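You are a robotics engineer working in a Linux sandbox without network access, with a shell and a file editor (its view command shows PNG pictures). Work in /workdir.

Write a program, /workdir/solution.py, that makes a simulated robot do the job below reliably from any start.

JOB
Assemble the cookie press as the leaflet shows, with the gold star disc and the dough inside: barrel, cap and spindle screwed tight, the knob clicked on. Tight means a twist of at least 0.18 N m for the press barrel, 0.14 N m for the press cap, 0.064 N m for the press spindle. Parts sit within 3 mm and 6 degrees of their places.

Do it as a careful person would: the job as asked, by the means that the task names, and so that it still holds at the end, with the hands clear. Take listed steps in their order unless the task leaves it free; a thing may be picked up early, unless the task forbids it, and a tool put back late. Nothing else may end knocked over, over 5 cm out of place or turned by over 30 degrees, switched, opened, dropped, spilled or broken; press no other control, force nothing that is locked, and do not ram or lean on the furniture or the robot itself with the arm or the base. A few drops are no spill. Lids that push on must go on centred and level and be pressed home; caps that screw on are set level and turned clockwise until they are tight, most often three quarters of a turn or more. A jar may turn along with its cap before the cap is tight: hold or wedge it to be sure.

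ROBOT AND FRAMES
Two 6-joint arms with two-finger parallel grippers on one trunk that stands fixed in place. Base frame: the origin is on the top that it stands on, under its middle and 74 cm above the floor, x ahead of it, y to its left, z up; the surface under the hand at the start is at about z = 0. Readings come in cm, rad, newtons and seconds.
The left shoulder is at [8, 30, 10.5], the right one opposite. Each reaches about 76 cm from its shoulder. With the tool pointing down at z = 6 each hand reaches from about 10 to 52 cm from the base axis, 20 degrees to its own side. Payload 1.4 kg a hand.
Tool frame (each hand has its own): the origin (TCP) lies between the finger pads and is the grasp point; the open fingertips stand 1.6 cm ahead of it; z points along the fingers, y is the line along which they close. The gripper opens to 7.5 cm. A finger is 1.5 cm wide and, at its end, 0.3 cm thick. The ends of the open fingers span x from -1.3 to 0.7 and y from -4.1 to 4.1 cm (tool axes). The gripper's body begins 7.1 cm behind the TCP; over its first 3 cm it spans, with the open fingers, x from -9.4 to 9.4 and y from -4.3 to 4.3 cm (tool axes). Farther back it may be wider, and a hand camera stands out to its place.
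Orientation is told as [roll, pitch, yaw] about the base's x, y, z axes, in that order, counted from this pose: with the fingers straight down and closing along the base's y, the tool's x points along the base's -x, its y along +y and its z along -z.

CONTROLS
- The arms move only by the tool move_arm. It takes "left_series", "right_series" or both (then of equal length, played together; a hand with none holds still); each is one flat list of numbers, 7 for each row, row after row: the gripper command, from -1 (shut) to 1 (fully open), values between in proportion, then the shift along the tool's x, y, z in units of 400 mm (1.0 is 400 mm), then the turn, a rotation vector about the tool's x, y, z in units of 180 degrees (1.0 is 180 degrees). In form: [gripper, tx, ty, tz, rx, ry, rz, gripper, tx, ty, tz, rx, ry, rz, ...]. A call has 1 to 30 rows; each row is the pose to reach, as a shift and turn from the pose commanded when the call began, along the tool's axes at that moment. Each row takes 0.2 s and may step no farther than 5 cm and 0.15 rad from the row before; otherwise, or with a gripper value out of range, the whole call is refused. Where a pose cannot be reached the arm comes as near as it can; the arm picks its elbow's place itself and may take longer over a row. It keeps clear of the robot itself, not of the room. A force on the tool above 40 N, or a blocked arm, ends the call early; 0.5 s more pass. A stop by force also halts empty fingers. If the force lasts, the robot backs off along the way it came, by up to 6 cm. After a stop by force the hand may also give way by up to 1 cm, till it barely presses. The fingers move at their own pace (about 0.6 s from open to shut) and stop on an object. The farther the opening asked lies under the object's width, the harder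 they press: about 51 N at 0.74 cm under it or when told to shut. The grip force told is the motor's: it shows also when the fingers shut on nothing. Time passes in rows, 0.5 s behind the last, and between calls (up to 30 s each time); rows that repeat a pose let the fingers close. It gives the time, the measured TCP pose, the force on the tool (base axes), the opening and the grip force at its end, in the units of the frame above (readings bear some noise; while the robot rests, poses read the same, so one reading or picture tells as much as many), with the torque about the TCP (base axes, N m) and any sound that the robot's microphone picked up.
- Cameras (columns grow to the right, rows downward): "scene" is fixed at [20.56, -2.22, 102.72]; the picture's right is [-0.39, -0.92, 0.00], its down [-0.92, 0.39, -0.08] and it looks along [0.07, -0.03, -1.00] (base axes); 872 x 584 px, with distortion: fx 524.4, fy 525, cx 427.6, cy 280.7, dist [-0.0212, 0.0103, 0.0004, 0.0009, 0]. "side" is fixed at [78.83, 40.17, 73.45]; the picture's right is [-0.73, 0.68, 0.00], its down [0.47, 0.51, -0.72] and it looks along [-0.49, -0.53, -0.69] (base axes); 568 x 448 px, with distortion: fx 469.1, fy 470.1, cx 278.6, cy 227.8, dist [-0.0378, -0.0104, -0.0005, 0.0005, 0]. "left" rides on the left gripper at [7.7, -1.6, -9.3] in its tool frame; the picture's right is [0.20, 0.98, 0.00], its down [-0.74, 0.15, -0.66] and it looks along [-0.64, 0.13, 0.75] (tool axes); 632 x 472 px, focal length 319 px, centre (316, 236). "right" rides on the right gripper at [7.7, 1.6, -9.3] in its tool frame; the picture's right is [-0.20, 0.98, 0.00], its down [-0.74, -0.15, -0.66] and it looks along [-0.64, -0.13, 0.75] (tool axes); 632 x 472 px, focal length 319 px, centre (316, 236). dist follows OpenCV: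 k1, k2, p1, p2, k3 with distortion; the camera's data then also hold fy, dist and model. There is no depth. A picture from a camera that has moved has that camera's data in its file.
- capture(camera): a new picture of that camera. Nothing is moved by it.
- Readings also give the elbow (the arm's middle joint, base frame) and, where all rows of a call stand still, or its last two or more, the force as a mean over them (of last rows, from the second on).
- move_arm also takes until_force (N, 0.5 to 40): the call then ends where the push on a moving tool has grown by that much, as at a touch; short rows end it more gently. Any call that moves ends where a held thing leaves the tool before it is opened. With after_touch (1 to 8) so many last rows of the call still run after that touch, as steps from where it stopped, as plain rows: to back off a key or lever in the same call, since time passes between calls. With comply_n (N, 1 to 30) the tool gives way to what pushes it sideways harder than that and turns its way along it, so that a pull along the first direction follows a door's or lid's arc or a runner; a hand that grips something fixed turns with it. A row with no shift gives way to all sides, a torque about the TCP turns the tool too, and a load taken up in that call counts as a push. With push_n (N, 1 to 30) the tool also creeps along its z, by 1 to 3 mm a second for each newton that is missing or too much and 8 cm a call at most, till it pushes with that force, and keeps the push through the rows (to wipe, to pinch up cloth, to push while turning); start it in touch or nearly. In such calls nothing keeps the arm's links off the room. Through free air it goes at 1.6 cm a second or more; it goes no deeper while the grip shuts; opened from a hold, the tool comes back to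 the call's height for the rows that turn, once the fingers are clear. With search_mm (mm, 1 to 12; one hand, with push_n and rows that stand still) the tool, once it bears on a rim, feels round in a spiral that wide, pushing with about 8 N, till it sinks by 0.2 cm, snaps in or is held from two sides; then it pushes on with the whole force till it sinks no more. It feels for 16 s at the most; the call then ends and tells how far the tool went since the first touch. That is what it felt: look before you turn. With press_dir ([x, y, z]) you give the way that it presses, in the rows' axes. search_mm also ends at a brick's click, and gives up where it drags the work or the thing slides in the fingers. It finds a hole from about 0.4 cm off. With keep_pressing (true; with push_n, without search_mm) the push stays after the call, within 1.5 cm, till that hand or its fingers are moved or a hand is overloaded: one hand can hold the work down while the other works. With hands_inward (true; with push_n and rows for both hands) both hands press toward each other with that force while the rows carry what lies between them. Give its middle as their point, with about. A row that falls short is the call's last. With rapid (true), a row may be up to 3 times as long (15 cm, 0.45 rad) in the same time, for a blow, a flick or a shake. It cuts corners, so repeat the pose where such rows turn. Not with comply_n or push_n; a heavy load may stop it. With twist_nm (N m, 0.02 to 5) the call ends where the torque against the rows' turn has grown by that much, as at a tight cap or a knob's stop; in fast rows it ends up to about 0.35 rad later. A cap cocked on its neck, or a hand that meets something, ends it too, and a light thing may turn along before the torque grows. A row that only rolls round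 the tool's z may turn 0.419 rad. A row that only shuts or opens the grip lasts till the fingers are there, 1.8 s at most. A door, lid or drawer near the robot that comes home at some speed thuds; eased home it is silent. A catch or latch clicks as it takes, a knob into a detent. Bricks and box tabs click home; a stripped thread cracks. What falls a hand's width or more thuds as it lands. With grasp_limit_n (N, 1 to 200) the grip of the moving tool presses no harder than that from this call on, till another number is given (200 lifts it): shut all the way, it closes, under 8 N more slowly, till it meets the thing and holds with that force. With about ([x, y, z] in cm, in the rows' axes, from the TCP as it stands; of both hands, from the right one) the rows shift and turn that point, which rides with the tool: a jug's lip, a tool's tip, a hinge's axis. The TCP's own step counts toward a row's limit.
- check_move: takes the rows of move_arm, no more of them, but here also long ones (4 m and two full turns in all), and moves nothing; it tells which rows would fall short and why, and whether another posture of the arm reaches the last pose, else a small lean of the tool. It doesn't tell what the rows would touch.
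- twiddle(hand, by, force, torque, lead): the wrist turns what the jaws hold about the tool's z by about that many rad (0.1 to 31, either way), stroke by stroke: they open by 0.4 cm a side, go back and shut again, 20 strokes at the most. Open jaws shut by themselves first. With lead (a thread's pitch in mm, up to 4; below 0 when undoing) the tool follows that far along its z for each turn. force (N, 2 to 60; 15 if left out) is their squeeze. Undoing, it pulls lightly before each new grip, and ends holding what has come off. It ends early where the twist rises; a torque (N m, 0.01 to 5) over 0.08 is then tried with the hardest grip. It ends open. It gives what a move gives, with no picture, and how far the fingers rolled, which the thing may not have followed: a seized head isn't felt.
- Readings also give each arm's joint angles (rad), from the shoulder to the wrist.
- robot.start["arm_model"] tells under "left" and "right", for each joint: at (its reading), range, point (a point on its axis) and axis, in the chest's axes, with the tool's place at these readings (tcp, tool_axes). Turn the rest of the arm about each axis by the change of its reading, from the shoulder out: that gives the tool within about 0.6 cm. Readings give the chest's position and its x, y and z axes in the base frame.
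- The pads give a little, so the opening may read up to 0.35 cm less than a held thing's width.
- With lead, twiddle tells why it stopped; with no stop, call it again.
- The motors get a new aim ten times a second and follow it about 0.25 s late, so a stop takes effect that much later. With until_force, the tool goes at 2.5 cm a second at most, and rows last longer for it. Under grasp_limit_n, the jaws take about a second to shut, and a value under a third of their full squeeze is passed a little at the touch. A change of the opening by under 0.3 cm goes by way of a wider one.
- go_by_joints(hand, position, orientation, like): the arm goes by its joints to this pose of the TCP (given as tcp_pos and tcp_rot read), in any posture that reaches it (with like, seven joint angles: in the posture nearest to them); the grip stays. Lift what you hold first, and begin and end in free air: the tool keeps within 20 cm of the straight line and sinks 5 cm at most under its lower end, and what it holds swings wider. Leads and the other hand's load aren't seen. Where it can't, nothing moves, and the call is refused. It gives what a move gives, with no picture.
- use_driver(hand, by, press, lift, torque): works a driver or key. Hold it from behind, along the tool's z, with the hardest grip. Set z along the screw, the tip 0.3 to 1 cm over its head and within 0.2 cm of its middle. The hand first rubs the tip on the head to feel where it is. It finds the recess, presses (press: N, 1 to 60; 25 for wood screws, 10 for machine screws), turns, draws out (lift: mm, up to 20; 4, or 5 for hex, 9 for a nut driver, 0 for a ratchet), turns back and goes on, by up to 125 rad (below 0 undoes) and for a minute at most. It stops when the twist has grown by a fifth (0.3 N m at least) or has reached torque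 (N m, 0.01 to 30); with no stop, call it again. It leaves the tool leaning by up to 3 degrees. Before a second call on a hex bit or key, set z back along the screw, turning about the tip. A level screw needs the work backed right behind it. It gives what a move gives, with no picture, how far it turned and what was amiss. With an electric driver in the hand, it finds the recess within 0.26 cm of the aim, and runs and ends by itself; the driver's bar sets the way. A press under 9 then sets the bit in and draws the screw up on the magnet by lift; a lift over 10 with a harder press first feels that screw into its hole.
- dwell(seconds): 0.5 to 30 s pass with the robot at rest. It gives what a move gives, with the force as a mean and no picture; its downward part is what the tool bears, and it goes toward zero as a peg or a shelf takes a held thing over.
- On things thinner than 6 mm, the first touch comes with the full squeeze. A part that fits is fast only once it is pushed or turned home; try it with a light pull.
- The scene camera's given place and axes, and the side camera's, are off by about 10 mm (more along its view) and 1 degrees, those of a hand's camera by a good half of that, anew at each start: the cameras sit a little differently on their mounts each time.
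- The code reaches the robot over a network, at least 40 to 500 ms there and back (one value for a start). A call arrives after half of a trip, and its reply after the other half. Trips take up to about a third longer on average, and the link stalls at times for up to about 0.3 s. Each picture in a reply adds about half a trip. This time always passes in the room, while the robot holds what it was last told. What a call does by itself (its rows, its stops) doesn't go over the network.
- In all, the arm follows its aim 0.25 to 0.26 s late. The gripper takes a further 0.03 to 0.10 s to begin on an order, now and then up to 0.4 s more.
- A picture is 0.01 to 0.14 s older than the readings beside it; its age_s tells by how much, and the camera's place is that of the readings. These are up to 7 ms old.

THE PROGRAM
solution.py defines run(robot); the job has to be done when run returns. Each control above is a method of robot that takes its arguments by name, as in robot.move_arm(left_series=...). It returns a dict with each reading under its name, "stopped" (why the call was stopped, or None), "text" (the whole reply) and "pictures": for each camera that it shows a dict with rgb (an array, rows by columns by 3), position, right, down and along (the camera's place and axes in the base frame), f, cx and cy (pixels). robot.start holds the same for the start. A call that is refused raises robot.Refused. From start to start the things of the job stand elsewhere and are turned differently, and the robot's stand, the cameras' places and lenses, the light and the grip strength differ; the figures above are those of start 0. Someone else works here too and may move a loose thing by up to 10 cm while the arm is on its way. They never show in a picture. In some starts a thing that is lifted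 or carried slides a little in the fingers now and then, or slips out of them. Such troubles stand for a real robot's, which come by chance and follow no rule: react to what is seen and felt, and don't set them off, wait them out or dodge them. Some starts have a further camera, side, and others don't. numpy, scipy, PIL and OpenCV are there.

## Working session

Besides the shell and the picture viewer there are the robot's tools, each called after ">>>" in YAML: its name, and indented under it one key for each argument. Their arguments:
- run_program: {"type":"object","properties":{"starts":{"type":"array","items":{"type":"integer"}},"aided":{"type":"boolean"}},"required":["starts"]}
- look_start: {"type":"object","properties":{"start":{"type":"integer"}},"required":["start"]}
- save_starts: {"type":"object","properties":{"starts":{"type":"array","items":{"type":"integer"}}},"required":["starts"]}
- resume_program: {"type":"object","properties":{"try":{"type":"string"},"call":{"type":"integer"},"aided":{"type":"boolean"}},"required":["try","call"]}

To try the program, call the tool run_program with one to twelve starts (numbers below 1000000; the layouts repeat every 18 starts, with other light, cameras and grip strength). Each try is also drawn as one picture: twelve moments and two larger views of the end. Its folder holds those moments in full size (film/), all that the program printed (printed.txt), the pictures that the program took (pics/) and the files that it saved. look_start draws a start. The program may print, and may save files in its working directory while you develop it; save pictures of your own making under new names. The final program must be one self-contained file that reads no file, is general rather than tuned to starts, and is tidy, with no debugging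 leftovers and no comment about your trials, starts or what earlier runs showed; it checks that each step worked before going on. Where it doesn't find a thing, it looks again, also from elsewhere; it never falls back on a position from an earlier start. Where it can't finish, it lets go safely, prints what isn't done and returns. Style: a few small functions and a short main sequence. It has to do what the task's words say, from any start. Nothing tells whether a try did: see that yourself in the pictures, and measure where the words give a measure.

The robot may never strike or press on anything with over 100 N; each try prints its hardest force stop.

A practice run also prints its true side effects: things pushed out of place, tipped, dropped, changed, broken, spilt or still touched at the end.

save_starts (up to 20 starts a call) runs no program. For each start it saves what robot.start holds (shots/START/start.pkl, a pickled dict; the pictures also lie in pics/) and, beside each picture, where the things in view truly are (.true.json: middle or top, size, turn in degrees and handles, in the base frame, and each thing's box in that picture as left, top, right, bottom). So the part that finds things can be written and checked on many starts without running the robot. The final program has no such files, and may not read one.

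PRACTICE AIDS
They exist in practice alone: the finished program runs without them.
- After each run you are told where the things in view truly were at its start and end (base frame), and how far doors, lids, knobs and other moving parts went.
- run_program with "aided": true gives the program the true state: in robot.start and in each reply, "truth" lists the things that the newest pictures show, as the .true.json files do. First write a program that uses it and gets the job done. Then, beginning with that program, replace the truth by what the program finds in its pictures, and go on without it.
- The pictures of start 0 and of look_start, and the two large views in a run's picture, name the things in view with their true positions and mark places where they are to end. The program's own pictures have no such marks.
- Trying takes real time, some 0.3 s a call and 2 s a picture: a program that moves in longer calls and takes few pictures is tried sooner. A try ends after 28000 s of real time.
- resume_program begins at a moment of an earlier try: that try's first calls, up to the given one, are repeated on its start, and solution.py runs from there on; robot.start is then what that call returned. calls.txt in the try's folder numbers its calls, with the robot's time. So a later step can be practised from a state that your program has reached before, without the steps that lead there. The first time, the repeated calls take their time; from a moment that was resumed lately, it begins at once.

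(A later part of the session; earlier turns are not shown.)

>>> run_program:
  starts: [19,21,23,26,28,30,31,35]
  aided: true

```text
start 19: the program ran to its end; ended at 2271 s after 1265 calls; force stops 0; side effects: none; picture: runs/035_start19/film.png
truly, at the start (base frame, cm): press foot ring middle [20.1, -8.6, 2.5], turned -56.0 degrees; star disc middle [25.7, 13.6, 2.8], turned -91.0 degrees; sealing ring middle [33.7, 12.0, 2.8], turned -91.0 degrees; dough roll middle [23.8, 2.8, 5.2], turned -5.0 degrees; press piston middle [43.6, -19.7, 2.8], turned 30.0 degrees; press barrel middle [43.9, 18.0, 6.7], turned 14.0 degrees; press cap middle [16.6, -22.6, 1.5], turned 95.0 degrees; press spindle middle [27.2, -36.2, 2.1], turned -48.0 degrees; press knob middle [40.0, 3.1, 2.6], turned 178.0 degrees; slit disc middle [25.8, 21.6, 2.8], turned -91.0 degrees; cookie press board middle [37.9, -1.6, 2.1], turned -91.0 degrees; leaflet middle [66.0, -2.8, 13.3], turned -90.0 degrees
truly, at the end (base frame, cm): press foot ring middle [27.5, -11.1, 2.9], turned -86.0 degrees; press barrel middle [27.5, -11.1, 8.7], turned -48.0 degrees; press cap middle [27.5, -11.1, 14.5], turned 13.0 degrees; press spindle middle [27.5, -11.1, 18.5], turned -145.0 degrees; press knob middle [27.5, -11.1, 23.1], turned -98.0 degrees; slit disc middle [25.8, 21.6, 2.8], turned -91.0 degrees; cookie press board middle [37.9, -1.6, 2.1], turned -91.0 degrees
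At the cap: the right arm was stopped: out of reach.
At the cap: the left arm was stopped: stopped in row 9 (left hand): the held thing left the tool; the commanded pose is now the measured one.
At the spindle: the left arm was stopped: out of reach.
At the knob: the knob does not go in.
left: []
took 2936 cpu 275 MB 486

start 21: the program ran to its end; ended at 272 s after 163 calls; force stops 0; side effects: press star is still touched; picture: runs/035_start21/film.png
truly, at the start (base frame, cm): press foot ring middle [21.4, -24.0, 1.7], turned -169.0 degrees; star disc middle [30.5, 13.2, 2.8], turned -90.0 degrees; sealing ring middle [38.5, 11.7, 2.8], turned -90.0 degrees; dough roll middle [33.7, -29.9, 5.2], turned -167.0 degrees; press piston middle [21.8, 8.7, 1.6], turned -39.0 degrees; press barrel middle [18.3, 1.5, 2.4], turned -92.0 degrees; press cap middle [25.2, -35.4, 2.2], turned -146.0 degrees; press spindle middle [33.4, -12.3, 2.1], turned 32.0 degrees; press knob middle [34.6, 2.6, 2.6], turned -36.0 degrees; slit disc middle [30.5, 21.2, 2.8], turned -90.0 degrees; cookie press board middle [43.0, -1.8, 2.1], turned -90.0 degrees; leaflet middle [70.4, -3.6, 13.3], turned -90.0 degrees
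truly, at the end (base frame, cm): press foot ring middle [20.9, -12.2, 1.7], turned -175.0 degrees; star disc middle [21.3, 30.1, 27.4], turned -88.0 degrees; sealing ring middle [38.5, 11.7, 2.8], turned -90.0 degrees; dough roll middle [33.7, -29.9, 5.2], turned -167.0 degrees; press piston middle [21.8, 8.7, 1.6], turned -39.0 degrees; press barrel middle [18.3, 1.5, 2.4], turned -92.0 degrees; press cap middle [25.2, -35.4, 2.2], turned -146.0 degrees; press spindle middle [33.4, -12.3, 2.1], turned 32.0 degrees; press knob middle [34.6, 2.6, 2.6], turned -36.0 degrees; slit disc middle [30.5, 21.2, 2.8], turned -90.0 degrees
At the disc: the left arm was stopped: stopped in row 7 (left hand): the held thing left the tool; the commanded pose is now the measured one.
At the disc: I find no way to handle the disc.
At the disc: I find no way to handle the disc.
At the disc: I find no way to handle the disc.
left: ['disc', 'seal', 'barrel', 'dough', 'piston', 'cap', 'spindle', 'knob']
took 716 cpu 137 MB 467

start 23: the program ran to its end; ended at 396 s after 224 calls; force stops 0; side effects: press seal is still touched; picture: runs/035_start23/film.png
truly, at the start (base frame, cm): press foot ring middle [36.3, 3.0, 2.9], turned -107.0 degrees; star disc middle [30.5, 13.2, 2.8], turned -90.0 degrees; sealing ring middle [38.5, 11.7, 2.8], turned -90.0 degrees; dough roll middle [21.1, -16.8, 1.9], turned 89.0 degrees; press piston middle [46.2, -33.2, 2.8], turned 10.0 degrees; press barrel middle [19.7, 0.1, 2.4], turned -91.0 degrees; press cap middle [35.6, -16.0, 2.7], turned -61.0 degrees; press spindle middle [38.5, -32.7, 2.1], turned 180.0 degrees; press knob middle [19.2, -35.6, 1.4], turned -100.0 degrees; slit disc middle [30.5, 21.2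, 2.8], turned -90.0 degrees; cookie press board middle [43.0, -1.8, 2.1], turned -90.0 degrees; leaflet middle [71.0, -2.8, 13.3], turned -90.0 degrees
truly, at the end (base frame, cm): press foot ring middle [35.9, -3.1, 2.9], turned -120.0 degrees; star disc middle [36.1, -2.8, 3.4], turned 54.0 degrees; sealing ring middle [21.7, 30.0, 27.8], turned -111.0 degrees; dough roll middle [21.1, -16.8, 1.9], turned 89.0 degrees; press piston middle [46.2, -33.2, 2.8], turned 9.0 degrees; press barrel middle [19.7, 0.1, 2.4], turned -91.0 degrees; press cap middle [35.6, -16.0, 2.7], turned -61.0 degrees; press spindle middle [38.5, -32.7, 2.1], turned 180.0 degrees; press knob middle [19.2, -35.6, 1.4], turned -100.0 degrees; slit disc middle [30.5, 21.2, 2.8], turned -90.0 degrees; cookie press board middle [43.0, -1.8, 2.1], turned -90.0 degrees
At the seal: I find no way to handle the seal.
At the seal: I find no way to handle the seal.
At the seal: I find no way to handle the seal.
At the seal: I find no way to handle the seal.
left: ['seal', 'barrel', 'dough', 'piston', 'cap', 'spindle', 'knob']
took 903 cpu 140 MB 469

start 26: the program ran to its end; ended at 1864 s after 1052 calls; force stops 0; side effects: none; picture: runs/035_start26/film.png
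truly, at the start (base frame, cm): press foot ring middle [28.7, -6.3, 2.3], turned 78.0 degrees; star disc middle [35.5, 13.2, 2.8], turned -90.0 degrees; sealing ring middle [43.5, 11.7, 2.8], turned -90.0 degrees; dough roll middle [26.6, -20.8, 4.0], turned -117.0 degrees; press piston middle [30.8, 3.0, 2.3], turned 62.0 degrees; press barrel middle [40.3, 28.8, 6.7], turned -99.0 degrees; press cap middle [26.9, -29.3, 1.5], turned 145.0 degrees; press spindle middle [46.2, -27.0, 2.1], turned -111.0 degrees; press knob middle [49.8, -18.2, 2.6], turned -43.0 degrees; slit disc middle [35.5, 21.2, 2.8], turned -90.0 degrees; cookie press board middle [48.0, -1.8, 2.1], turned -90.0 degrees; leaflet middle [76.0, -2.8, 13.3], turned -90.0 degrees
truly, at the end (base frame, cm): press foot ring middle [20.2, -6.5, 1.7], turned -155.0 degrees; press barrel middle [20.2, -6.5, 7.5], turned 161.0 degrees; press cap middle [20.2, -6.5, 13.3], turned -150.0 degrees; press spindle middle [20.2, -6.5, 17.3], turned -158.0 degrees; press knob middle [20.2, -6.5, 21.9], turned -85.0 degrees; slit disc middle [35.5, 21.2, 2.8], turned -90.0 degrees
At the disc: the left arm was stopped: stopped in row 8 (left hand): the held thing left the tool; the commanded pose is now the measured one.
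At the disc: I don't see the disc at the press.
left: []
took 2408 cpu 215 MB 488

start 28: the program ran to its end; ended at 830 s after 457 calls; force stops 0; side effects: press piston is still touched; picture: runs/035_start28/film.png
truly, at the start (base frame, cm): press foot ring middle [29.8, 3.4, 2.9], turned 121.0 degrees; star disc middle [30.5, 13.2, 2.8], turned -90.0 degrees; sealing ring middle [38.5, 11.7, 2.8], turned -90.0 degrees; dough roll middle [46.5, -21.7, 5.2], turned 76.0 degrees; press piston middle [36.0, -39.0, 2.3], turned -130.0 degrees; press barrel middle [37.6, 27.4, 6.7], turned 153.0 degrees; press cap middle [39.9, -27.1, 2.7], turned -88.0 degrees; press spindle middle [23.8, -30.2, 4.3], turned 121.0 degrees; press knob middle [47.9, 4.0, 2.6], turned -13.0 degrees; slit disc middle [30.5, 21.2, 2.8], turned -90.0 degrees; cookie press board middle [43.0, -1.8, 2.1], turned -90.0 degrees; leaflet middle [71.0, -2.8, 13.3], turned -90.0 degrees
truly, at the end (base frame, cm): press foot ring middle [21.2, -3.2, 1.7], turned -95.0 degrees; dough roll middle [21.3, -3.3, 5.6], turned 125.0 degrees; press piston middle [21.3, -29.6, 28.7], turned -34.0 degrees; press barrel middle [21.2, -3.2, 7.5], turned 85.0 degrees; press cap middle [39.9, -27.1, 2.7], turned -88.0 degrees; press spindle middle [23.8, -30.2, 4.3], turned 121.0 degrees; press knob middle [47.9, 4.0, 2.6], turned -13.0 degrees; slit disc middle [30.5, 21.2, 2.8], turned -90.0 degrees
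At the piston: I find no way to handle the piston.
At the piston: I find no way to handle the piston.
At the piston: I find no way to handle the piston.
At the piston: I find no way to handle the piston.
left: ['piston', 'cap', 'spindle', 'knob']
took 1403 cpu 210 MB 488

start 30: the program ran to its end; ended at 1257 s after 645 calls; force stops 0; side effects: none; picture: runs/035_start30/film.png
truly, at the start (base frame, cm): press foot ring middle [31.5, -12.6, 2.9], turned -97.0 degrees; star disc middle [30.5, 13.2, 2.8], turned -90.0 degrees; sealing ring middle [38.5, 11.7, 2.8], turned -90.0 degrees; dough roll middle [28.5, 4.0, 5.2], turned -5.0 degrees; press piston middle [37.4, 4.6, 2.8], turned -34.0 degrees; press barrel middle [46.9, 21.9, 6.7], turned 60.0 degrees; press cap middle [44.8, -9.9, 2.7], turned -81.0 degrees; press spindle middle [26.4, -37.0, 1.8], turned 109.0 degrees; press knob middle [21.9, -19.8, 1.4], turned -119.0 degrees; slit disc middle [30.5, 21.2, 2.8], turned -90.0 degrees; cookie press board middle [43.0, -1.8, 2.1], turned -90.0 degrees; leaflet middle [71.2, -4.7, 13.3], turned -93.0 degrees
truly, at the end (base frame, cm): press foot ring middle [17.6, -5.0, 1.7], turned -131.0 degrees; press piston middle [17.6, -5.1, 11.1], turned -26.0 degrees; press barrel middle [17.6, -5.0, 7.5], turned -48.0 degrees; press cap middle [17.6, -5.0, 13.3], turned -7.0 degrees; press spindle middle [26.4, -37.0, 1.8], turned 109.0 degrees; press knob middle [23.1, -26.7, 1.4], turned -119.0 degrees; slit disc middle [30.5, 21.2, 2.8], turned -90.0 degrees; cookie press board middle [43.0, -1.8, 2.1], turned -90.0 degrees
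At the cap: the robot refused: row 1 steps farther than a row can; nothing moved.
At the cap: the robot refused: row 1 steps farther than a row can; nothing moved.
At the cap: the robot refused: row 1 steps farther than a row can; nothing moved.
At the cap: the robot refused: row 1 steps farther than a row can; nothing moved.
used: {refusal}") from refusal
<run_path>.Trouble: the robot refused: row 1 steps farther than a row can; nothing moved

took 1738 cpu 189 MB 488

start 31: the program ran to its end; ended at 2244 s after 1229 calls; force stops 0; side effects: none; picture: runs/035_start31/film.png
truly, at the start (base frame, cm): press foot ring middle [41.1, 2.6, 2.9], turned -97.0 degrees; star disc middle [25.5, 13.2, 2.8], turned -90.0 degrees; sealing ring middle [33.5, 11.7, 2.8], turned -90.0 degrees; dough roll middle [16.3, 0.1, 1.8], turned -89.0 degrees; press piston middle [41.6, -10.8, 2.8], turned 178.0 degrees; press barrel middle [33.5, -7.1, 6.7], turned -137.0 degrees; press cap middle [15.8, -20.9, 1.5], turned -88.0 degrees; press spindle middle [34.5, -18.4, 2.1], turned 100.0 degrees; press knob middle [28.0, -37.5, 2.6], turned 180.0 degrees; slit disc middle [25.5, 21.2, 2.8], turned -90.0 degrees; cookie press board middle [38.0, -1.8, 2.1], turned -90.0 degrees; leaflet middle [65.6, -3.7, 13.3], turned -89.0 degrees
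truly, at the end (base frame, cm): press foot ring middle [28.3, 5.2, 2.9], turned -123.0 degrees; press barrel middle [28.3, 5.2, 8.7], turned -179.0 degrees; press cap middle [28.3, 5.2, 14.5], turned -13.0 degrees; press spindle middle [28.3, 5.2, 18.5], turned -168.0 degrees; press knob middle [28.3, 5.2, 23.1], turned -38.0 degrees; slit disc middle [25.5, 21.2, 2.8], turned -90.0 degrees; cookie press board middle [38.0, -1.8, 2.1], turned -90.0 degrees
At the foot: the foot is not where I saw it.
At the foot: the foot is not where I saw it.
At the dough: the fingers missed the dough.
At the dough: the fingers missed the dough.
At the dough: the dough does not sit in the fingers.
left: []
took 2803 cpu 271 MB 486

start 35: the program ran to its end; ended at 2346 s after 1214 calls; force stops 0; side effects: none; picture: runs/035_start35/film.png
truly, at the start (base frame, cm): press foot ring middle [38.5, -11.2, 2.9], turned 90.0 degrees; star disc middle [30.5, 13.2, 2.8], turned -90.0 degrees; sealing ring middle [38.5, 11.7, 2.8], turned -90.0 degrees; dough roll middle [20.6, 4.8, 1.8], turned -89.0 degrees; press piston middle [30.2, -13.7, 2.8], turned -78.0 degrees; press barrel middle [47.1, 7.1, 6.7], turned -148.0 degrees; press cap middle [33.4, -37.0, 2.7], turned 68.0 degrees; press spindle middle [22.0, -4.4, 4.3], turned -37.0 degrees; press knob middle [42.6, -19.5, 2.6], turned -93.0 degrees; slit disc middle [30.5, 21.2, 2.8], turned -90.0 degrees; cookie press board middle [43.0, -1.8, 2.1], turned -90.0 degrees; leaflet middle [71.0, -2.8, 13.3], turned -90.0 degrees
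truly, at the end (base frame, cm): press foot ring middle [35.2, -3.1, 2.9], turned 70.0 degrees; press barrel middle [35.2, -3.1, 8.7], turned 169.0 degrees; press cap middle [35.2, -3.1, 14.5], turned -133.0 degrees; press spindle middle [35.2, -3.1, 18.5], turned -7.0 degrees; press knob middle [35.2, -3.1, 23.1], turned -108.0 degrees; slit disc middle [30.5, 21.2, 2.8], turned -90.0 degrees; cookie press board middle [43.0, -1.8, 2.1], turned -90.0 degrees
At the disc: the right arm has no clear way.
At the seal: the left arm was stopped: out of reach.
At the knob: I can't bring the knob to the press.
left: []
took 2796 cpu 270 MB 488
```

```bash
cd /workdir; ls; ls runs | tail -12; wc -l src/*.py; cat src/1_geometry.py src/2_shapes.py
```

```text
dev
pics
runs
shots
solution.py
src
start0
v
034_start28
034_start30
034_start31
034_start35
035_start19
035_start21
035_start23
035_start26
035_start28
035_start30
035_start31
035_start35
  122 src/1_geometry.py
  213 src/2_shapes.py
  153 src/3_arm.py
  305 src/4_vision.py
  231 src/5_bench.py
  187 src/6_skills.py
  258 src/7_press.py
 1469 total
"""Assembles the cookie press with two arms.

Lengths are in cm, angles in rad, forces in N and torques in N m. A pose is a 4 x 4 matrix, and most
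helpers also take stacks of poses. A part's own frame has z along its axis and z = 0 at its underside.
"""
import contextlib
import copy
import functools
import itertools
from collections import namedtuple

import cv2
import numpy as np
from numpy.linalg import inv, norm
from scipy.spatial import ConvexHull
from scipy.spatial.transform import Rotation


class Trouble(Exception):
    """A step did not work out."""


# ---------------------------------------------------------------- geometry

X, Y, Z = np.eye(3)
DOWN = np.diag([-1.0, 1.0, -1.0, 1.0])


def pose(shift=(0, 0, 0), turn=(0, 0, 0)):
    shift, turn = np.broadcast_arrays(shift, turn)
    T = np.tile(np.eye(4), shift.shape[:-1] + (1, 1))
    T[..., :3, :3] = Rotation.from_rotvec(turn.reshape(-1, 3) * 1.0).as_matrix().reshape(shift.shape + (3,))
    T[..., :3, 3] = shift
    return T


def unpose(T):
    """Shift and rotation vector of a pose, as six numbers."""
    turn = Rotation.from_matrix(T[..., :3, :3].reshape(-1, 3, 3)).as_rotvec()
    return np.concatenate([T[..., :3, 3], turn.reshape(T.shape[:-2] + (3,))], -1)


def nudge(six):
    return pose(six[..., :3], six[..., 3:])


def along(axis, distance):
    return pose(shift=np.multiply.outer(distance, axis))


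def about(axis, angle):
    cross = np.zeros((4, 4))
    cross[[2, 0, 1], [1, 2, 0]] = axis
    cross = cross - cross.T
    return np.eye(4) + np.multiply.outer(np.sin(angle), cross) + np.multiply.outer(1 - np.cos(angle), cross @ cross)


def apply(T, points):
    return points @ np.swapaxes(T[..., :3, :3], -1, -2) + T[..., None, :3, 3]


def unit(v):
    return v / (norm(v, axis=-1, keepdims=True) + 1e-12)


def grid(*axes):
    """All combinations of the values, one array for each axis."""
    return np.reshape(np.meshgrid(*axes, indexing="ij"), (len(axes), -1))


def best(cost, count):
    """The indices of so many of the lowest costs, as far as they are finite."""
    return cost.argsort()[:min(count, np.isfinite(cost).sum())]


def aligned(T, axis):
    """T, turned the short way about its origin till its z lies along the axis."""
    turn = unit(np.cross(T[:3, 2], axis) + 1e-9 * T[:3, 0]) * np.arccos(np.clip(T[:3, 2] @ axis, -1, 1))
    return pose(T[:3, 3], turn) @ pose(-T[:3, 3]) @ T


def line(first, last, pace):
    """Poses that lead straight from the first to the last."""
    step = unpose(inv(first) @ last)
    count = int(max(norm(step[:3]) / pace, norm(step[3:]) / .09)) + 1
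    return first @ nudge(np.outer(np.arange(1, count + 1) / count, step))


# ---------------------------------------------------------------- the arm's build

AXES = np.array([Z, Y, Y, Y, X, Z])
LINKS = [pose([2, 0, 10.5]), pose([0, 0, 26.4]), pose([25.225, 0, 0]), pose([0, 0, -7.4]), pose(),
         DOWN @ pose([4.4, 0, 16.63])]
LOWEST = np.array([-2.5, -1.536, -1.776, -2.866, -1.536, -2.059])
HIGHEST = np.array([2.5, 2.059, 1.243, 0.205, 1.536, 2.059])


def chain(q):
    """The frames at the ends of the six links, in the frame of the arm's foot. The last is the TCP."""
    steps = (about(axis, q[..., i]) @ link for i, (axis, link) in enumerate(zip(AXES, LINKS)))
    return list(itertools.accumulate(steps, np.matmul))


def levers(q):
    """How the TCP shifts with each joint."""
    frames = np.stack(chain(q), -3)
    joints = frames @ inv(LINKS)
    return np.cross((joints[..., :3, :3] @ AXES[..., None])[..., 0], frames[..., 5:, :3, 3] - joints[..., :3, 3])


def joint_angles(T):
    """The inverse of chain. Out of reach, the elbow's angle lies beyond its limit."""
    x, y, z = np.moveaxis((T @ inv(LINKS[5]))[..., :3, 3], -1, 0)
    heading = np.arctan2(y, x)
    M = about(Z, -heading) @ T @ DOWN
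    pitch = np.arctan2(M[..., 0, 2], M[..., 2, 2])
    out, up = np.hypot(x, y) - 2 + 7.4 * np.sin(pitch), z - 10.5 + 7.4 * np.cos(pitch)
    bend = np.arccos(np.clip((out ** 2 + up ** 2 - 26.4 ** 2 - 25.225 ** 2) / (2 * 26.4 * 25.225), -1, 1))
    shoulder = np.arctan2(out, up) - np.arctan2(25.225 * np.sin(bend), 26.4 + 25.225 * np.cos(bend))
    elbow = np.where(bend > 0.3, bend - np.pi / 2, -9)
    return np.stack([heading, shoulder, elbow, pitch - shoulder - elbow, -np.arcsin(np.clip(M[..., 1, 2], -1, 1)),
                     np.arctan2(M[..., 1, 0], M[..., 1, 1])], -1)


def slack(q):
    """How far the joints keep from their limits."""
    return np.minimum(q - LOWEST, HIGHEST - q).min(-1) - .02


def block(first, last, counts):
    """Points of a tapering block between two rectangles, each given as z, x from, x to, y from, y to."""
    s, u, v = grid(*(np.linspace(0, 1, n) for n in counts))
    z, x0, x1, y0, y1 = np.outer(first, 1 - s) + np.outer(last, s)
    return np.c_[x0 + u * (x1 - x0), y0 + v * (y1 - y0), z]


def hull(opening, mirror):
    """The arm's convex pieces as (link, points in its frame). The first two are the camera and its stalk."""
    finger = [block((1.6, -.5, .7, 0, .3), (-1.2, -3.6, .7, 0, 1), (6, 5, 2)),
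              block((-1.2, -3.6, .7, 0, 1), (-6.3, -9.8, .8, 0, 2.75), (5, 7, 2))]
    return [(5, block((-9.3, 7, 8.6, .6, 2.6), (-11.2, 7, 10.3, .4, 2.9), (3, 3, 3)) * [1, mirror, 1]),
            (5, block((-11.2, -2, 10.3, 0, 2.9), (-13.2, -2, 9.5, 0, 2.9), (2, 8, 2)) * [1, mirror, 1]),
            *[(5, (piece + opening / 2 * Y) * [1, side, 1]) for piece in finger for side in (1, -1)],
            (5, block((-6.6, -9.6, .8, -opening / 2 - 2.7, opening / 2 + 2.7), (-10, -9.4, .8, -4.4, 4.4), (2, 7, 7))),
            (5, block((-10, -7.6, -1.2, -3.2, 3.2), (-20, -7.6, -1.2, -3.2, 3.2), (5, 3, 3))),
            (3, block((-3.3, -3.3, 8.5, -3.3, 3.3), (10.5, -3.3, 6, -3.5, 3.5), (5, 4, 3))),
            (2, block((-3, -27, 0, -3.5, 3.5), (8.5, -27, -20, -3.5, 3.5), (3, 8, 2))),
            (1, block((3, -3, 3, -4.3, 4.3), (-26, -3, 3, -4.3, 4.3), (8, 2, 2)))]


# ---------------------------------------------------------------- the things

RED, GOLD, BLUE, WHITE, YELLOW, BLACK, WOOD, STEEL = range(8)
# Half cross-sections of the round things: corners (radius, height), and the colour where it changes.
PROFILES = {
    "foot": [(1.88, 0, RED), (3.7, 0), (3.7, .15), (3, 1.25), (3, 3.4), (2.65, 3.4), (2.52, 3.28), (2.52, 1.2),
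             (1.88, 1.2)],
    "disc": [(0, 0, GOLD), (2.43, 0), (2.43, .35), (0, .35)],
    "seal": [(1.92, 0, BLUE), (2.44, 0), (2.44, .43), (1.92, .43)],
    "barrel": [(2.18, 0, STEEL), (2.47, 0), (2.47, 7.87, RED), (2.47, 8.85, STEEL), (2.47, 11), (2.18, 11)],
    "dough": [(0, 0, YELLOW), (1.62, 0), (1.85, .3), (1.85, 7.7), (1.62, 8), (0, 8)],
    "piston": [(0, 0, WHITE), (2.1, 0), (2.1, 1.2), (.79, 1.2), (.79, 3.1), (0, 3.1)],
    "cap": [(2.55, 0, RED), (2.95, 0), (2.95, 1.8), (1.2, 1.8), (1.2, 3, STEEL), (.56, 3), (.52, 1.4, RED), (2.55, 1.4)],
    "spindle": [(0, 0, STEEL), (.5, 0), (.5, 5.6), (1.18, 5.6), (1.18, 7.4), (.35, 7.4), (.35, 8.5), (0, 8.5)],
    "knob": [(.4, 0, BLACK), (.7, 0), (1.86, 1.12), (1.86, 2.17), (1.62, 2.5), (.93, 2.76), (0, 2.84),
             (0, 1.2), (.4, 1.2)],
    "slit disc": [(0, 0, WHITE), (2.43, 0), (2.43, .35), (0, .35)],
    "socket": [(.6, 0, WOOD), (1.4, 0), (1.4, 3), (.6, 3)],
    "peg": [(0, 0, WOOD), (.4, 0), (.4, 1.4), (0, 1.4)],
    "stand": [(0, 0, WOOD), (1.4, 0), (1.4, 1.4), (0, 1.4)],
}
# The loose things, the plainest to see first, and the tilts in degrees at which they often and seldom rest.
TILTS = {"seal": ([0], []), "foot": ([0], [180]), "cap": ([0], [90, 146, 180]), "disc": ([0], []),
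         "slit disc": ([0], []), "knob": ([0, 180], [58]), "dough": ([0, 90], []), "barrel": ([0, 90, 180], []),
         "piston": ([0], [90, 125]), "spindle": ([0, 83], [])}
BOARD = np.array([16, 36, 1.2])  # half depth, half width, thickness
FITTINGS = [("socket", -4, -20), ("peg", -4, -26), ("stand", -12.5, 15), ("stand", -12.5, 23),
            ("peg", -4.5, 15.7), ("peg", -6.4, 12.4), ("peg", -2.6, 12.4)]
FINGER = np.array([(-3.68, .11, -2.09), (-1.41, -.02, .47), (-.4, -.02, 1.59), (.58, -.02, 1.59), (.68, .22, 1.6),
                   (.7, .7, -1.14), (.71, 2.21, -4.78)]) + 3.75 * Y  # outline of an open finger
# How far a thing may be from where it is thought to be: shift and turn.
FIXED = np.full(6, 1e-5)
RESTING = np.array([1, 1, .03, .004, .004, .3])
LOOSE = np.array([1, 1, .7, .3, .3, .3])


def dotted(corners, spacing):
    """Points along a line through the corners, and its direction at each."""
    dots = [(a + s * (b - a), unit(b - a)) for a, b in zip(corners, corners[1:])
            for s in np.linspace(0, 1, 2 * int(norm(b - a) / spacing) + 3)[1::2]]
    return np.swapaxes(dots, 0, 1)


def faces_of(name, level):
    """Each face holds its first corner, its own run, the run of the face before, and both their colours."""
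    corners = np.array([c[:2] for c in PROFILES[name]]) + [0, level]
    colours = [c[2] for c in itertools.accumulate(PROFILES[name], lambda a, b: (*b, a[2]))]
    runs = np.roll(corners, -1, 0) - corners
    return np.c_[corners, runs, np.roll(runs, 1, 0), colours, np.roll(colours, 1)]


class Thing:
    """Something whose pose is measured, in the base frame or in the tool frame of its carrier."""

    def __init__(self, place, doubt, carrier=None):
        self.middle = np.zeros(3)
        self.put(place, doubt, carrier)

    def put(self, place, doubt, carrier=None):
        self.place, self.doubt, self.carrier, self.error = place, doubt, carrier, np.zeros(6)

    def pose(self):
        pivot = pose() if self.carrier else pose(apply(self.place, self.middle)[0])
        return pivot @ nudge(self.error) @ inv(pivot) @ self.place

    def world(self):
        return self.carrier.tcp() @ self.pose() if self.carrier else self.pose()

    def centre(self):
        return apply(self.world(), self.middle)[0]


class Lump(Thing):
    """A convex obstacle."""

    def __init__(self, points):
        super().__init__(pose(), FIXED)
        self.middle, self.planes = points.mean(0), np.unique(ConvexHull(points).equations.round(3), axis=0)
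        self.size = norm(points - self.middle, axis=1).max()

    def gap(self, points):
        return (points @ self.planes[:, :3].T + self.planes[:, 3]).max(-1)


class Fingers(Thing):
    def looks(self, eye):
        edge = dotted(FINGER, .3)
        points, tangents = np.concatenate([edge, edge * [1, -1, 1]], 1)
        inside = 0.8 * points + 0.2 * FINGER.mean(0) * np.where(points * Y < 0, -1, 1)
        return points, tangents, inside, np.full(len(inside), BLACK)


class Board(Thing):
    def __init__(self):
        super().__init__(pose([42, 0, 0]), np.array([9, 9, 1e-3, 1e-5, 1e-5, .2]))

    def looks(self, eye):
        corners = BOARD * [(1, 1, 1), (1, -1, 1), (-1, -1, 1), (-1, 1, 1), (1, 1, 1)]
        sides = [dotted(np.array([a, b]) * [1, 1, (eye - a)[:2] @ (a + b)[:2] < 0], 1)
                 for a, b in zip(corners, corners[1:])]
        face = grid(np.linspace(-.95, .95, 8), np.linspace(-.97, .97, 16), [1]).T * BOARD
        return *np.concatenate(sides, 1), face, np.full(len(face), WOOD)

    def beyond(self, points):
        """How far the points lie outside the board's rim, seen from above."""
        return (abs(apply(inv(self.pose()), points)) - BOARD)[..., :2].max(-1)

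    def at_rim(self, part):
        span = max(part.radius, part.size * norm(part.pose()[:2, 2]))
        return abs(self.beyond(part.centre())) < span + 1.2 and part.lowest(part.pose()) < 2


class Part(Thing):
    """A round thing, or several of them on one axis."""

    def __init__(self, name, place=pose(), doubt=LOOSE):
        super().__init__(place, doubt)
        self.name, self.levels = name, {}
        self.add(name, 0)

    def add(self, name, level):
        self.levels = {**self.levels, name: level}
        self.faces = np.vstack([faces_of(*piece) for piece in self.levels.items()])
        self.radius, self.height = self.faces[:, :2].max(0)
        self.middle, self.size = self.height / 2 * Z, np.hypot(self.radius, self.height / 2)

    def remove(self, name):
        self.levels.pop(name, None)
        self.add(self.name, 0)

    def perch(self):
        """The thin parts come on stands this high."""
        return 1.4 * (self.height < 1)

    def lowest(self, T):
        """The height of its lowest point."""
        return T[2, 3] + (self.faces[:, :2] @ [-norm(T[:2, 2]), T[2, 2]]).min()

    def skin(self):
        """Points all over it."""
        rings = [(r + s * dr, 0, z + s * dz) for r, z, dr, dz in self.faces[:, :4] if dz > 0
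                 for s in np.linspace(0, 1, int(dz / 2) + 2)]
        return apply(about(Z, np.arange(10) * np.pi / 5), np.array(rings)).reshape(-1, 3)

    def gap(self, points):
        """How far the points are from it, with its hollows taken as filled."""
        p = apply(inv(self.world()), points)
        r = np.hypot(p[..., 0], p[..., 1])
        gaps = [np.array([r - r0 - max(dr, 0), abs(p[..., 2] - z - dz / 2) - dz / 2])
                for r0, z, dr, dz in self.faces[:, :4] if dz > 0]
        return np.min([norm(np.maximum(g, 0), axis=0) + np.minimum(g.max(0), 0) for g in gaps], 0)

    def hit(self, eye, rays):
        """How far each ray from the eye gets before it meets the part, and at which face."""
        r, z, dr, dz = self.faces.T[:4]
        t0, t1 = (z - eye[2]) / rays[:, 2:], dz / rays[:, 2:]
        flat = rays[:, :1] + 1j * rays[:, 1:2]
        start, run = complex(*eye[:2]) + t0 * flat, t1 * flat
        a, b = abs(run) ** 2 - dr ** 2 + 1e-12, (start * run.conj()).real - r * dr
        root = b ** 2 - a * (abs(start) ** 2 - r ** 2)
        s = (np.multiply.outer([1, -1], abs(root) ** .5) - b) / a
        reach = np.where((root > 0) & (s >= 0) & (s <= 1) & (t0 + s * t1 > 0), t0 + s * t1, np.inf).min(0)
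        return reach.min(1), reach.argmin(1)

    def looks(self, eye):
        """What shows from the eye: points on edges, their directions, points on faces, their colours."""
        away, bearing = np.hypot(*eye[:2]) + 1e-9, np.arctan2(eye[1], eye[0])
        edges = []
        for r, z, dr, dz, last_dr, last_dz, colour, last_colour in self.faces:
            angles = np.linspace(0, 2 * np.pi, int(21 * r), endpoint=False)
            facing = np.outer([dz, last_dz], away * np.cos(angles) - r) - np.c_[[dr, last_dr]] * (eye[2] - z)
            crease = colour != last_colour or abs(np.angle(complex(dr, dz) / complex(last_dr, last_dz))) > .9
            edges += [(r, z, a, 0, 0, 1) for a in angles[crease | (facing.prod(0) < 0)]]
            if dz and r + dr + r and abs(limb := (r + dr * (eye[2] - z) / dz) / away) < 1:
                edges += [(r + s * dr, z + s * dz, side * np.arccos(limb), dr, dz, 0) for side in (1, -1)
                          for s in np.linspace(0, 1, 2 * int(abs(dz) / .3) + 3)[1::2]]
        r, z, angle, dr, dz, round_ = np.array(edges).T[..., None]
        outward = np.cos(angle + bearing) * X + np.sin(angle + bearing) * Y
        points, tangents = r * outward + z * Z, unit(dr * outward + dz * Z + round_ * np.cross(Z, outward))
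        shown = self.hit(eye, unit(points - eye))[0] > norm(points - eye, axis=1) - .12
        across = np.arange(-self.size, self.size, .37)
        rays = unit(apply(aligned(pose(self.middle), unit(eye - self.middle)), grid(across, across, [0]).T) - eye)
        reach, face = self.hit(eye, rays)
        met = reach < np.inf
        return points[shown], tangents[shown], eye + rays[met] * reach[met, None], self.faces[face[met], 6].astype(int)
```

```bash
cd /workdir; cat src/3_arm.py
```

```text
# ---------------------------------------------------------------- moving an arm

PARK = joint_angles(pose([15, 0, 28], [0, -.85, 0]) @ DOWN)
PLAY = np.array([4, 11, -10, 7, -8, 5]) * 1e-3     # how far friction lets each joint trail its aim
STIFFNESS = np.array([80, 80, 80, 11, 11, 10])     # N m per rad
# How far the readings may be off: the arm's foot (6), joint offsets (6), joint sag (6), camera mount (6).
ARM_DOUBT = np.array([1, 1, 1, .015, .015, .02, .02, .015, .03, .06, .06, .06,
                      1e-6, 3e-4, 1e-3, 1e-3, 1e-3, 1e-3, .5, .5, .5, .006, .006, .006])


class Link:
    """The robot and its latest readings."""

    def __init__(self, robot):
        self.robot, self.reading = robot, robot.start

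    def do(self, control, **arguments):
        try:
            self.reading = getattr(self.robot, control)(**arguments)
        except self.robot.Refused as refusal:
            raise Trouble(f"the robot refused: {refusal}") from refusal


class Arm:
    """One arm. Joint angles are those that the motors read, poses are true ones."""

    def __init__(self, link, name):
        self.link, self.name = link, name
        self.mirror = np.array([-1, 1, 1, 1, -1, -1]) if name == "left" else np.ones(6)
        self.foot = pose([6, -30 * self.mirror[0], 0])
        self.error, self.doubt, self.mount = np.zeros(24), ARM_DOUBT, None
        self.opening, self.held, self.supposed = 7.5, None, None
        self.aim, self.bias = self.joints(), np.array([0, -2, -2, 0, 0, 0]) * 1e-3

    def read(self, name):
        return np.array(self.link.reading[f"{self.name}_{name}"])

    def read_pose(self):
        return pose(self.read("tcp_pos"), Rotation.from_euler("xyz", self.read("tcp_rot")).as_rotvec()) @ DOWN

    def joints(self):
        return joint_angles(inv(self.foot) @ self.read_pose()) if self.supposed is None else self.supposed

    @contextlib.contextmanager
    def supposed_at(self, T):
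        self.supposed = self.solve(T)
        try:
            yield
        finally:
            self.supposed = None

    def bent(self, q):
        """The true joint angles at these readings."""
        return q + self.error[..., 6:12] + self.error[..., 12:18] * levers(q)[..., 2]

    def tcp(self, q=None):
        return self.foot @ nudge(self.error[..., :6]) @ chain(self.bent(self.joints() if q is None else q))[-1]

    def solve(self, T):
        """The readings at which the TCP is at T."""
        q = joint_angles(inv(self.foot @ nudge(self.error[:6])) @ T)
        return q - self.error[6:12] - self.error[12:18] * levers(q - self.error[6:12])[..., 2]

    def ease(self, T):
        """The poses, with the fingers pitched outward where the wrist can't bend far enough for them."""
        for _ in range(4):
            q, at = self.solve(T), T[..., :3, 3]
            excess = np.clip(q[..., 3:4] - HIGHEST[3] + .06, 0, .4)
            T = pose(at, -.5 * excess * about(Z, q[..., 0])[..., :3, 1]) @ pose(-at) @ T
        return T

    def eye(self):
        """The camera's pose in the tool frame."""
        return self.mount @ nudge(self.error[..., 18:])

    def frames(self, q):
        return self.foot @ nudge(self.error[:6]) @ np.array(chain(self.bent(q)))

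    def pieces(self, q, opening):
        frames = self.frames(q)
        return [apply(frames[link], points) for link, points in hull(opening, self.mirror[0])]

    def lumps(self):
        return [Lump(piece) for piece in self.pieces(self.joints(), self.read("width"))]

    def parked(self):
        return abs(self.joints() - PARK).max() < .06

    def play(self, rows, **options):
        """Aims at the rows of joint angles in turn. Tells whether all of them ran."""
        for part in np.array_split(np.clip(rows, LOWEST + .003, HIGHEST - .003), (len(rows) + 20) // 21):
            steps = unpose(inv(chain(self.aim)[-1]) @ chain(part)[-1]) / np.repeat([40, np.pi], 3)
            series = np.insert(steps, 0, self.opening / 3.75 - 1, axis=1).ravel().tolist()
            self.link.do("move_arm", **{f"{self.name}_series": series}, **options)
            self.aim = part[-1]
            if self.link.reading["stopped"] or "out of reach" in self.link.reading["text"]:
                self.aim = self.joints()
                return False
        return True

    def move(self, rows, **options):
        if not self.play(rows, **options):
            raise Trouble(f"the {self.name} arm was stopped: {self.link.reading['stopped'] or 'out of reach'}")

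    def renew_aim(self):
        """Rows count from the robot's own aim, which is not told: this sets it."""
        T = self.foot @ chain(self.aim)[-1] @ DOWN
        self.link.do("go_by_joints", hand=self.name, position=T[:3, 3].tolist(),
                     orientation=Rotation.from_matrix(T[:3, :3]).as_euler("xyz").tolist())

    def rows(self, poses, push=(0, 0, 0), hum=1.3):
        """Rows that lead through the poses while the tool pushes. A fine shaking keeps the joints from sticking."""
        q = self.solve(poses)
        if (q < LOWEST - .3).any():
            raise Trouble(f"the {self.name} arm does not reach there")
        q = q + self.bias + (levers(q) @ np.reshape(push, (-1, 3, 1)))[..., 0] / 100 / STIFFNESS
        q = route([self.aim, *np.clip(q, LOWEST, HIGHEST)], 2, .1)
        return np.r_[q + hum * np.outer((-1) ** np.arange(len(q)), PLAY), q[-1:]]

    def glide(self, T, pace=1.0):
        self.move(self.rows(self.ease(line(self.tcp(), T, pace))))

    def settle(self, T, within=.1):
        """Comes to rest at a pose close by, as exactly as it can."""
        goal, fading = self.solve(T), np.r_[np.linspace(2.4, .5, 12) * (-1) ** np.arange(12), 0]
        sag = .012 + bool(self.held) * .4 / STIFFNESS
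        for gain in .75, .5, .4, .3:
            self.move(np.r_[self.rows(line(self.tcp(), T, .8)), goal + self.bias + np.outer(fading, PLAY)])
            miss = goal - self.joints()
            self.bias = np.clip(self.bias + gain * miss, -sag, sag)
            if norm(miss @ levers(goal)) < within:
                break

    def grip(self, opening, force=200):
        self.opening = opening
        self.move([self.aim], grasp_limit_n=force)


def told_pose(picture):
    axes = np.transpose([picture["right"], picture["down"], picture["along"]])
    return pose(picture["position"], Rotation.from_matrix(axes).as_rotvec())


def route(corners, pace=3.0, turn=.13):
    """Rows of joint angles that lead from the first corner through the others."""
    rows = []
    for a, b in zip(corners, corners[1:]):
        T = chain(np.linspace(a, b, 9))[-1]
        step = norm(unpose(inv(T[:-1]) @ T[1:]).reshape(8, 2, 3), axis=2) / [pace, turn]
        rows.extend(np.linspace(a, b, int(8 * step.max()) + 2)[1:])
    return np.array(rows)
```

```bash
cd /workdir; cat src/6_skills.py
```

```text
# ---------------------------------------------------------------- handling parts

# Where the pads meet a part, how far ahead of the TCP that is, how wide it is there, and how far the tool may lean.
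Grasp = namedtuple("Grasp", "height depth width leans")
Plan = namedtuple("Plan", "cost arm grasp tool")
Goal = namedtuple("Goal", "pose rise")  # where a part is to be let go, and from how far above it is lowered
NO_PLAN = Plan(np.inf, None, None, None)
FROM_ABOVE, FROM_ASIDE, FROM_BELOW = (0, 15, -15, 25, -30, 35, 50, -50), (65, -65, 80, -80, 95, -95), (145, 180, -145)
GRASPS = {"foot": [Grasp(2.4, .75, 6, FROM_ABOVE)],
          "disc": [Grasp(.17, 1.3, 4.86, (0, 10, 20)), Grasp(.3, 1.55, 4.86, (0, 10, -10))],
          "seal": [Grasp(.2, 1.3, 4.88, (0, 10, 20)), Grasp(.3, 1.55, 4.88, (0, 10, -10))],
          "barrel": [Grasp(9.7, .2, 4.94, FROM_ABOVE + FROM_ASIDE), Grasp(6.5, .3, 4.94, FROM_ASIDE + (125,))],
          "dough": [Grasp(7.1, .7, 3.7, FROM_ABOVE + FROM_ASIDE), Grasp(4, .5, 3.7, FROM_ASIDE)],
          "piston": [Grasp(2.55, .95, 1.58, FROM_ABOVE), Grasp(.7, 1.15, 4.2, FROM_ABOVE + FROM_ASIDE + FROM_BELOW)],
          "cap": [Grasp(1, .9, 5.9, FROM_ABOVE + FROM_ASIDE + FROM_BELOW), Grasp(2.5, 1.1, 2.4, FROM_ABOVE)],
          "spindle": [Grasp(6.5, .85, 2.33, FROM_ABOVE + FROM_ASIDE), Grasp(3.8, 1.1, 1, FROM_ASIDE)],
          "knob": [Grasp(1.7, .85, 3.72, FROM_ABOVE + FROM_ASIDE + FROM_BELOW)]}
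SQUEEZE = {"foot": 30, "disc": 15, "seal": 15, "barrel": 35, "dough": 12, "piston": 25, "cap": 30, "spindle": 35,
           "knob": 40}
AROUND = about(Z, -np.arange(36) * np.pi / 18)  # clockwise, seen from above
BACK = along(Z, -4.5)


def cheapest(plans):
    return min([NO_PLAN, *plans], key=lambda plan: plan.cost)


def tools(grasp, lean):
    """Poses of the tool on all sides of a part, in the part's frame."""
    return along(Z, grasp.height) @ AROUND @ about(Y, -np.radians(lean)) @ DOWN @ along(Z, -grasp.depth)


def gape(width):
    return min(width + 1.8, 7.5)


def grasp_costs(bench, arm, part, place, tool, width, ignored=()):
    """What it costs to come to the part at this place with the tool so, or to leave it there."""
    hand = np.vstack([points for _, points in hull(gape(width), arm.mirror[0])[:7]])
    if part.gap(apply(part.world() @ tool[0], hand)).min() < 0:
        return np.full(len(tool), np.inf)
    poses = np.array([place @ tool, arm.ease(place @ tool @ BACK)])
    return bench.cost(arm, poses, gape(width), (part, *ignored)).mean(0)


def setting_costs(bench, arm, part, goal, tool, width):
    """What it costs to lower the part onto the goal with the tool so, and to let go."""
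    tool = goal.pose @ tool
    poses = np.array([tool, along(Z, goal.rise) @ tool, arm.ease(tool @ BACK)])
    return bench.cost(arm, poses, width + .8, (part, bench.other(arm))).max(0)


def plan_fetch(bench, part, goals):
    """The best way for a free hand to take a part such that it can set it on a goal, the earliest possible."""
    ways = []
    for arm, (rank, grasp) in itertools.product(bench.arms, enumerate(GRASPS[part.name])):
        for lean in () if arm.held else grasp.leans:
            tool = tools(grasp, lean)
            cost = grasp_costs(bench, arm, part, part.world(), tool, grasp.width) + RNG.uniform(0, .1, len(tool))
            if cost.min() < np.inf:
                ways.append(Plan(cost.min() + rank + abs(lean) / 50, arm, grasp, tool[cost.argmin()]))
    for goal in goals:
        costs = [setting_costs(bench, way.arm, part, goal, AROUND @ way.tool, way.grasp.width).min() if goal else 0
                 for way in ways]
        if (plan := cheapest(way._replace(cost=way.cost + c) for way, c in zip(ways, costs) if c < 4)).arm:
            note('plan', part.name, 'goal', [g is goal for g in goals].index(True), 'of', len(goals), plan.cost)  # DEV
            return plan
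    return NO_PLAN


def close_on(bench, part, plan, force):
    """Brings the hand to a part, looks at it from close by, and closes the fingers on it."""
    arm = plan.arm
    arm.grip(gape(plan.grasp.width))
    bench.travel(arm, arm.solve(arm.ease(part.world() @ plan.tool @ BACK)))
    if bench.refit(bench.look(arm), part) < .3:
        raise Trouble(f"the {part.name} is not where I saw it")
    T = part.world() @ plan.tool
    arm.glide(T @ along(Z, -3))
    arm.settle(T)
    if bench.room(part.centre()[None], []) < .6:  # what lies flat is taken with the fingertips on the table
        arm.move(arm.rows(along(Z, -np.linspace(0, .4, 6)) @ T, -Z))
    arm.grip(0, force)
    if not -.45 < arm.read("width") - plan.grasp.width < .2:
        raise Trouble(f"the fingers missed the {part.name}")


def pick_up(bench, part, plan):
    """Takes a part from where it rests, or from the other hand."""
    arm, giver = plan.arm, part.carrier
    close_on(bench, part, plan, SQUEEZE[part.name])
    held = inv(arm.tcp()) @ part.world() @ along(Z, plan.grasp.height)
    held = aligned(along(Y, -held[1, 3]) @ held, unit(held[:3, 2] * [1, 0, 1]))
    part.put(held @ along(Z, -plan.grasp.height), HELD, arm)
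    arm.held = part
    if giver:
        giver.held = None
        let_go(giver)
        bench.travel(giver, PARK)
    else:
        arm.glide(along(Z, 2) @ arm.tcp())
    if bench.refit(bench.look(arm), part) < .25 or arm.read("width") < plan.grasp.width - .8:
        raise Trouble(f"the {part.name} does not sit in the fingers")


def let_go(arm):
    """Opens the fingers a little and draws them back."""
    if arm.held:
        arm.held.put(arm.held.world(), LOOSE)
    arm.held = None
    arm.grip(min(arm.read("width") + 1.1, 7.5))
    arm.bias = np.clip(arm.bias, -.005, .005)
    arm.glide(arm.tcp() @ BACK)


def offer(bench, part, goals):
    """Holds a part out to the other hand. Gives a plan by which that takes it in a grip that suits a goal."""
    arm = part.carrier
    height, heading, slope, roll = grid([18, 24], [-.7, 0, .7], [1.57, 1.1], [-1.57, -.8, 0, .8, 1.57])
    poses = along(Z, height) @ pose(27 * X) @ about(Z, heading + arm.mirror[0] * np.pi / 2) @ about(Y, -slope)
    poses = poses @ DOWN @ about(Z, roll)
    cost = bench.cost(arm, poses, 7.5) + RNG.uniform(0, .3, len(poses)) + abs(heading) / 2 + height / 30
    for T in poses[best(cost, 15)]:
        with arm.supposed_at(T):
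            plan = plan_fetch(bench, part, goals)
        if plan.arm:
            bench.travel(arm, arm.solve(T))
            bench.refit(bench.look(arm), part)
            return plan
    return NO_PLAN


def carry(bench, part, goals):
    """Takes a part and carries it over the first goal that it can. Gives that goal, and the part's spin on it."""
    for _ in range(4):
        for goal in goals if (arm := part.carrier) else ():
            cost = setting_costs(bench, arm, part, goal, AROUND @ inv(part.pose()), arm.read("width"))
            if cost.min() < np.inf:
                spin = AROUND[cost.argmin()]
                bench.travel(arm, arm.solve(along(Z, goal.rise) @ goal.pose @ spin @ inv(part.pose())))
                return goal, spin
        plan = offer(bench, part, goals) if arm else plan_fetch(bench, part, [*goals, None])
        if not plan.arm:
            break
        pick_up(bench, part, plan)
    raise Trouble(f"I find no way to handle the {part.name}")


def lower(arm, T, force):
    """Lowers the tool to T, ends with a light push, and relaxes where it has got to."""
    drop = max(arm.tcp()[2, 3] - T[2, 3], 0)
    heights = drop * (1 - np.linspace(0, 1, 8 + int(3 * drop)) ** 2)
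    push = np.outer(np.r_[0 * heights, np.ones(4)], -force * Z)
    arm.move(arm.rows(along(Z, np.r_[heights, np.zeros(4)]) @ T, push))
    if force:
        arm.glide(arm.tcp())


def set_down(bench, part, place):
    """Stands a part that is held above this place on it."""
    arm = part.carrier
    bench.refit(bench.look(arm), part)
    lower(arm, place @ inv(part.pose()), 3)
    let_go(arm)
    part.put(bench.upright(part), STILL)
    if bench.refit(bench.look(arm), part) < .3:
        raise Trouble(f"the {part.name} does not stand where I put it")


def put_handy(bench, part):
    """Stands a part where both hands can work at it."""
    goal, spin = carry(bench, part, [Goal(spot, 2) for spot in bench.free_spots(part)])
    set_down(bench, part, goal.pose @ spin)


def free_hands(bench):
    """After a mishap: notes what has slipped out, and gets the hands clear of what they were at."""
    bench.link.do("dwell", seconds=1)
    for arm in bench.arms:
        if arm.held and arm.read("width") < .5:
            bench.lost.add(arm.held.name)
            arm.held.put(arm.held.world(), LOOSE)
            arm.held = None
        if arm.opening == 0 and not arm.held and arm.read("width") > .5:
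            let_go(arm)
```

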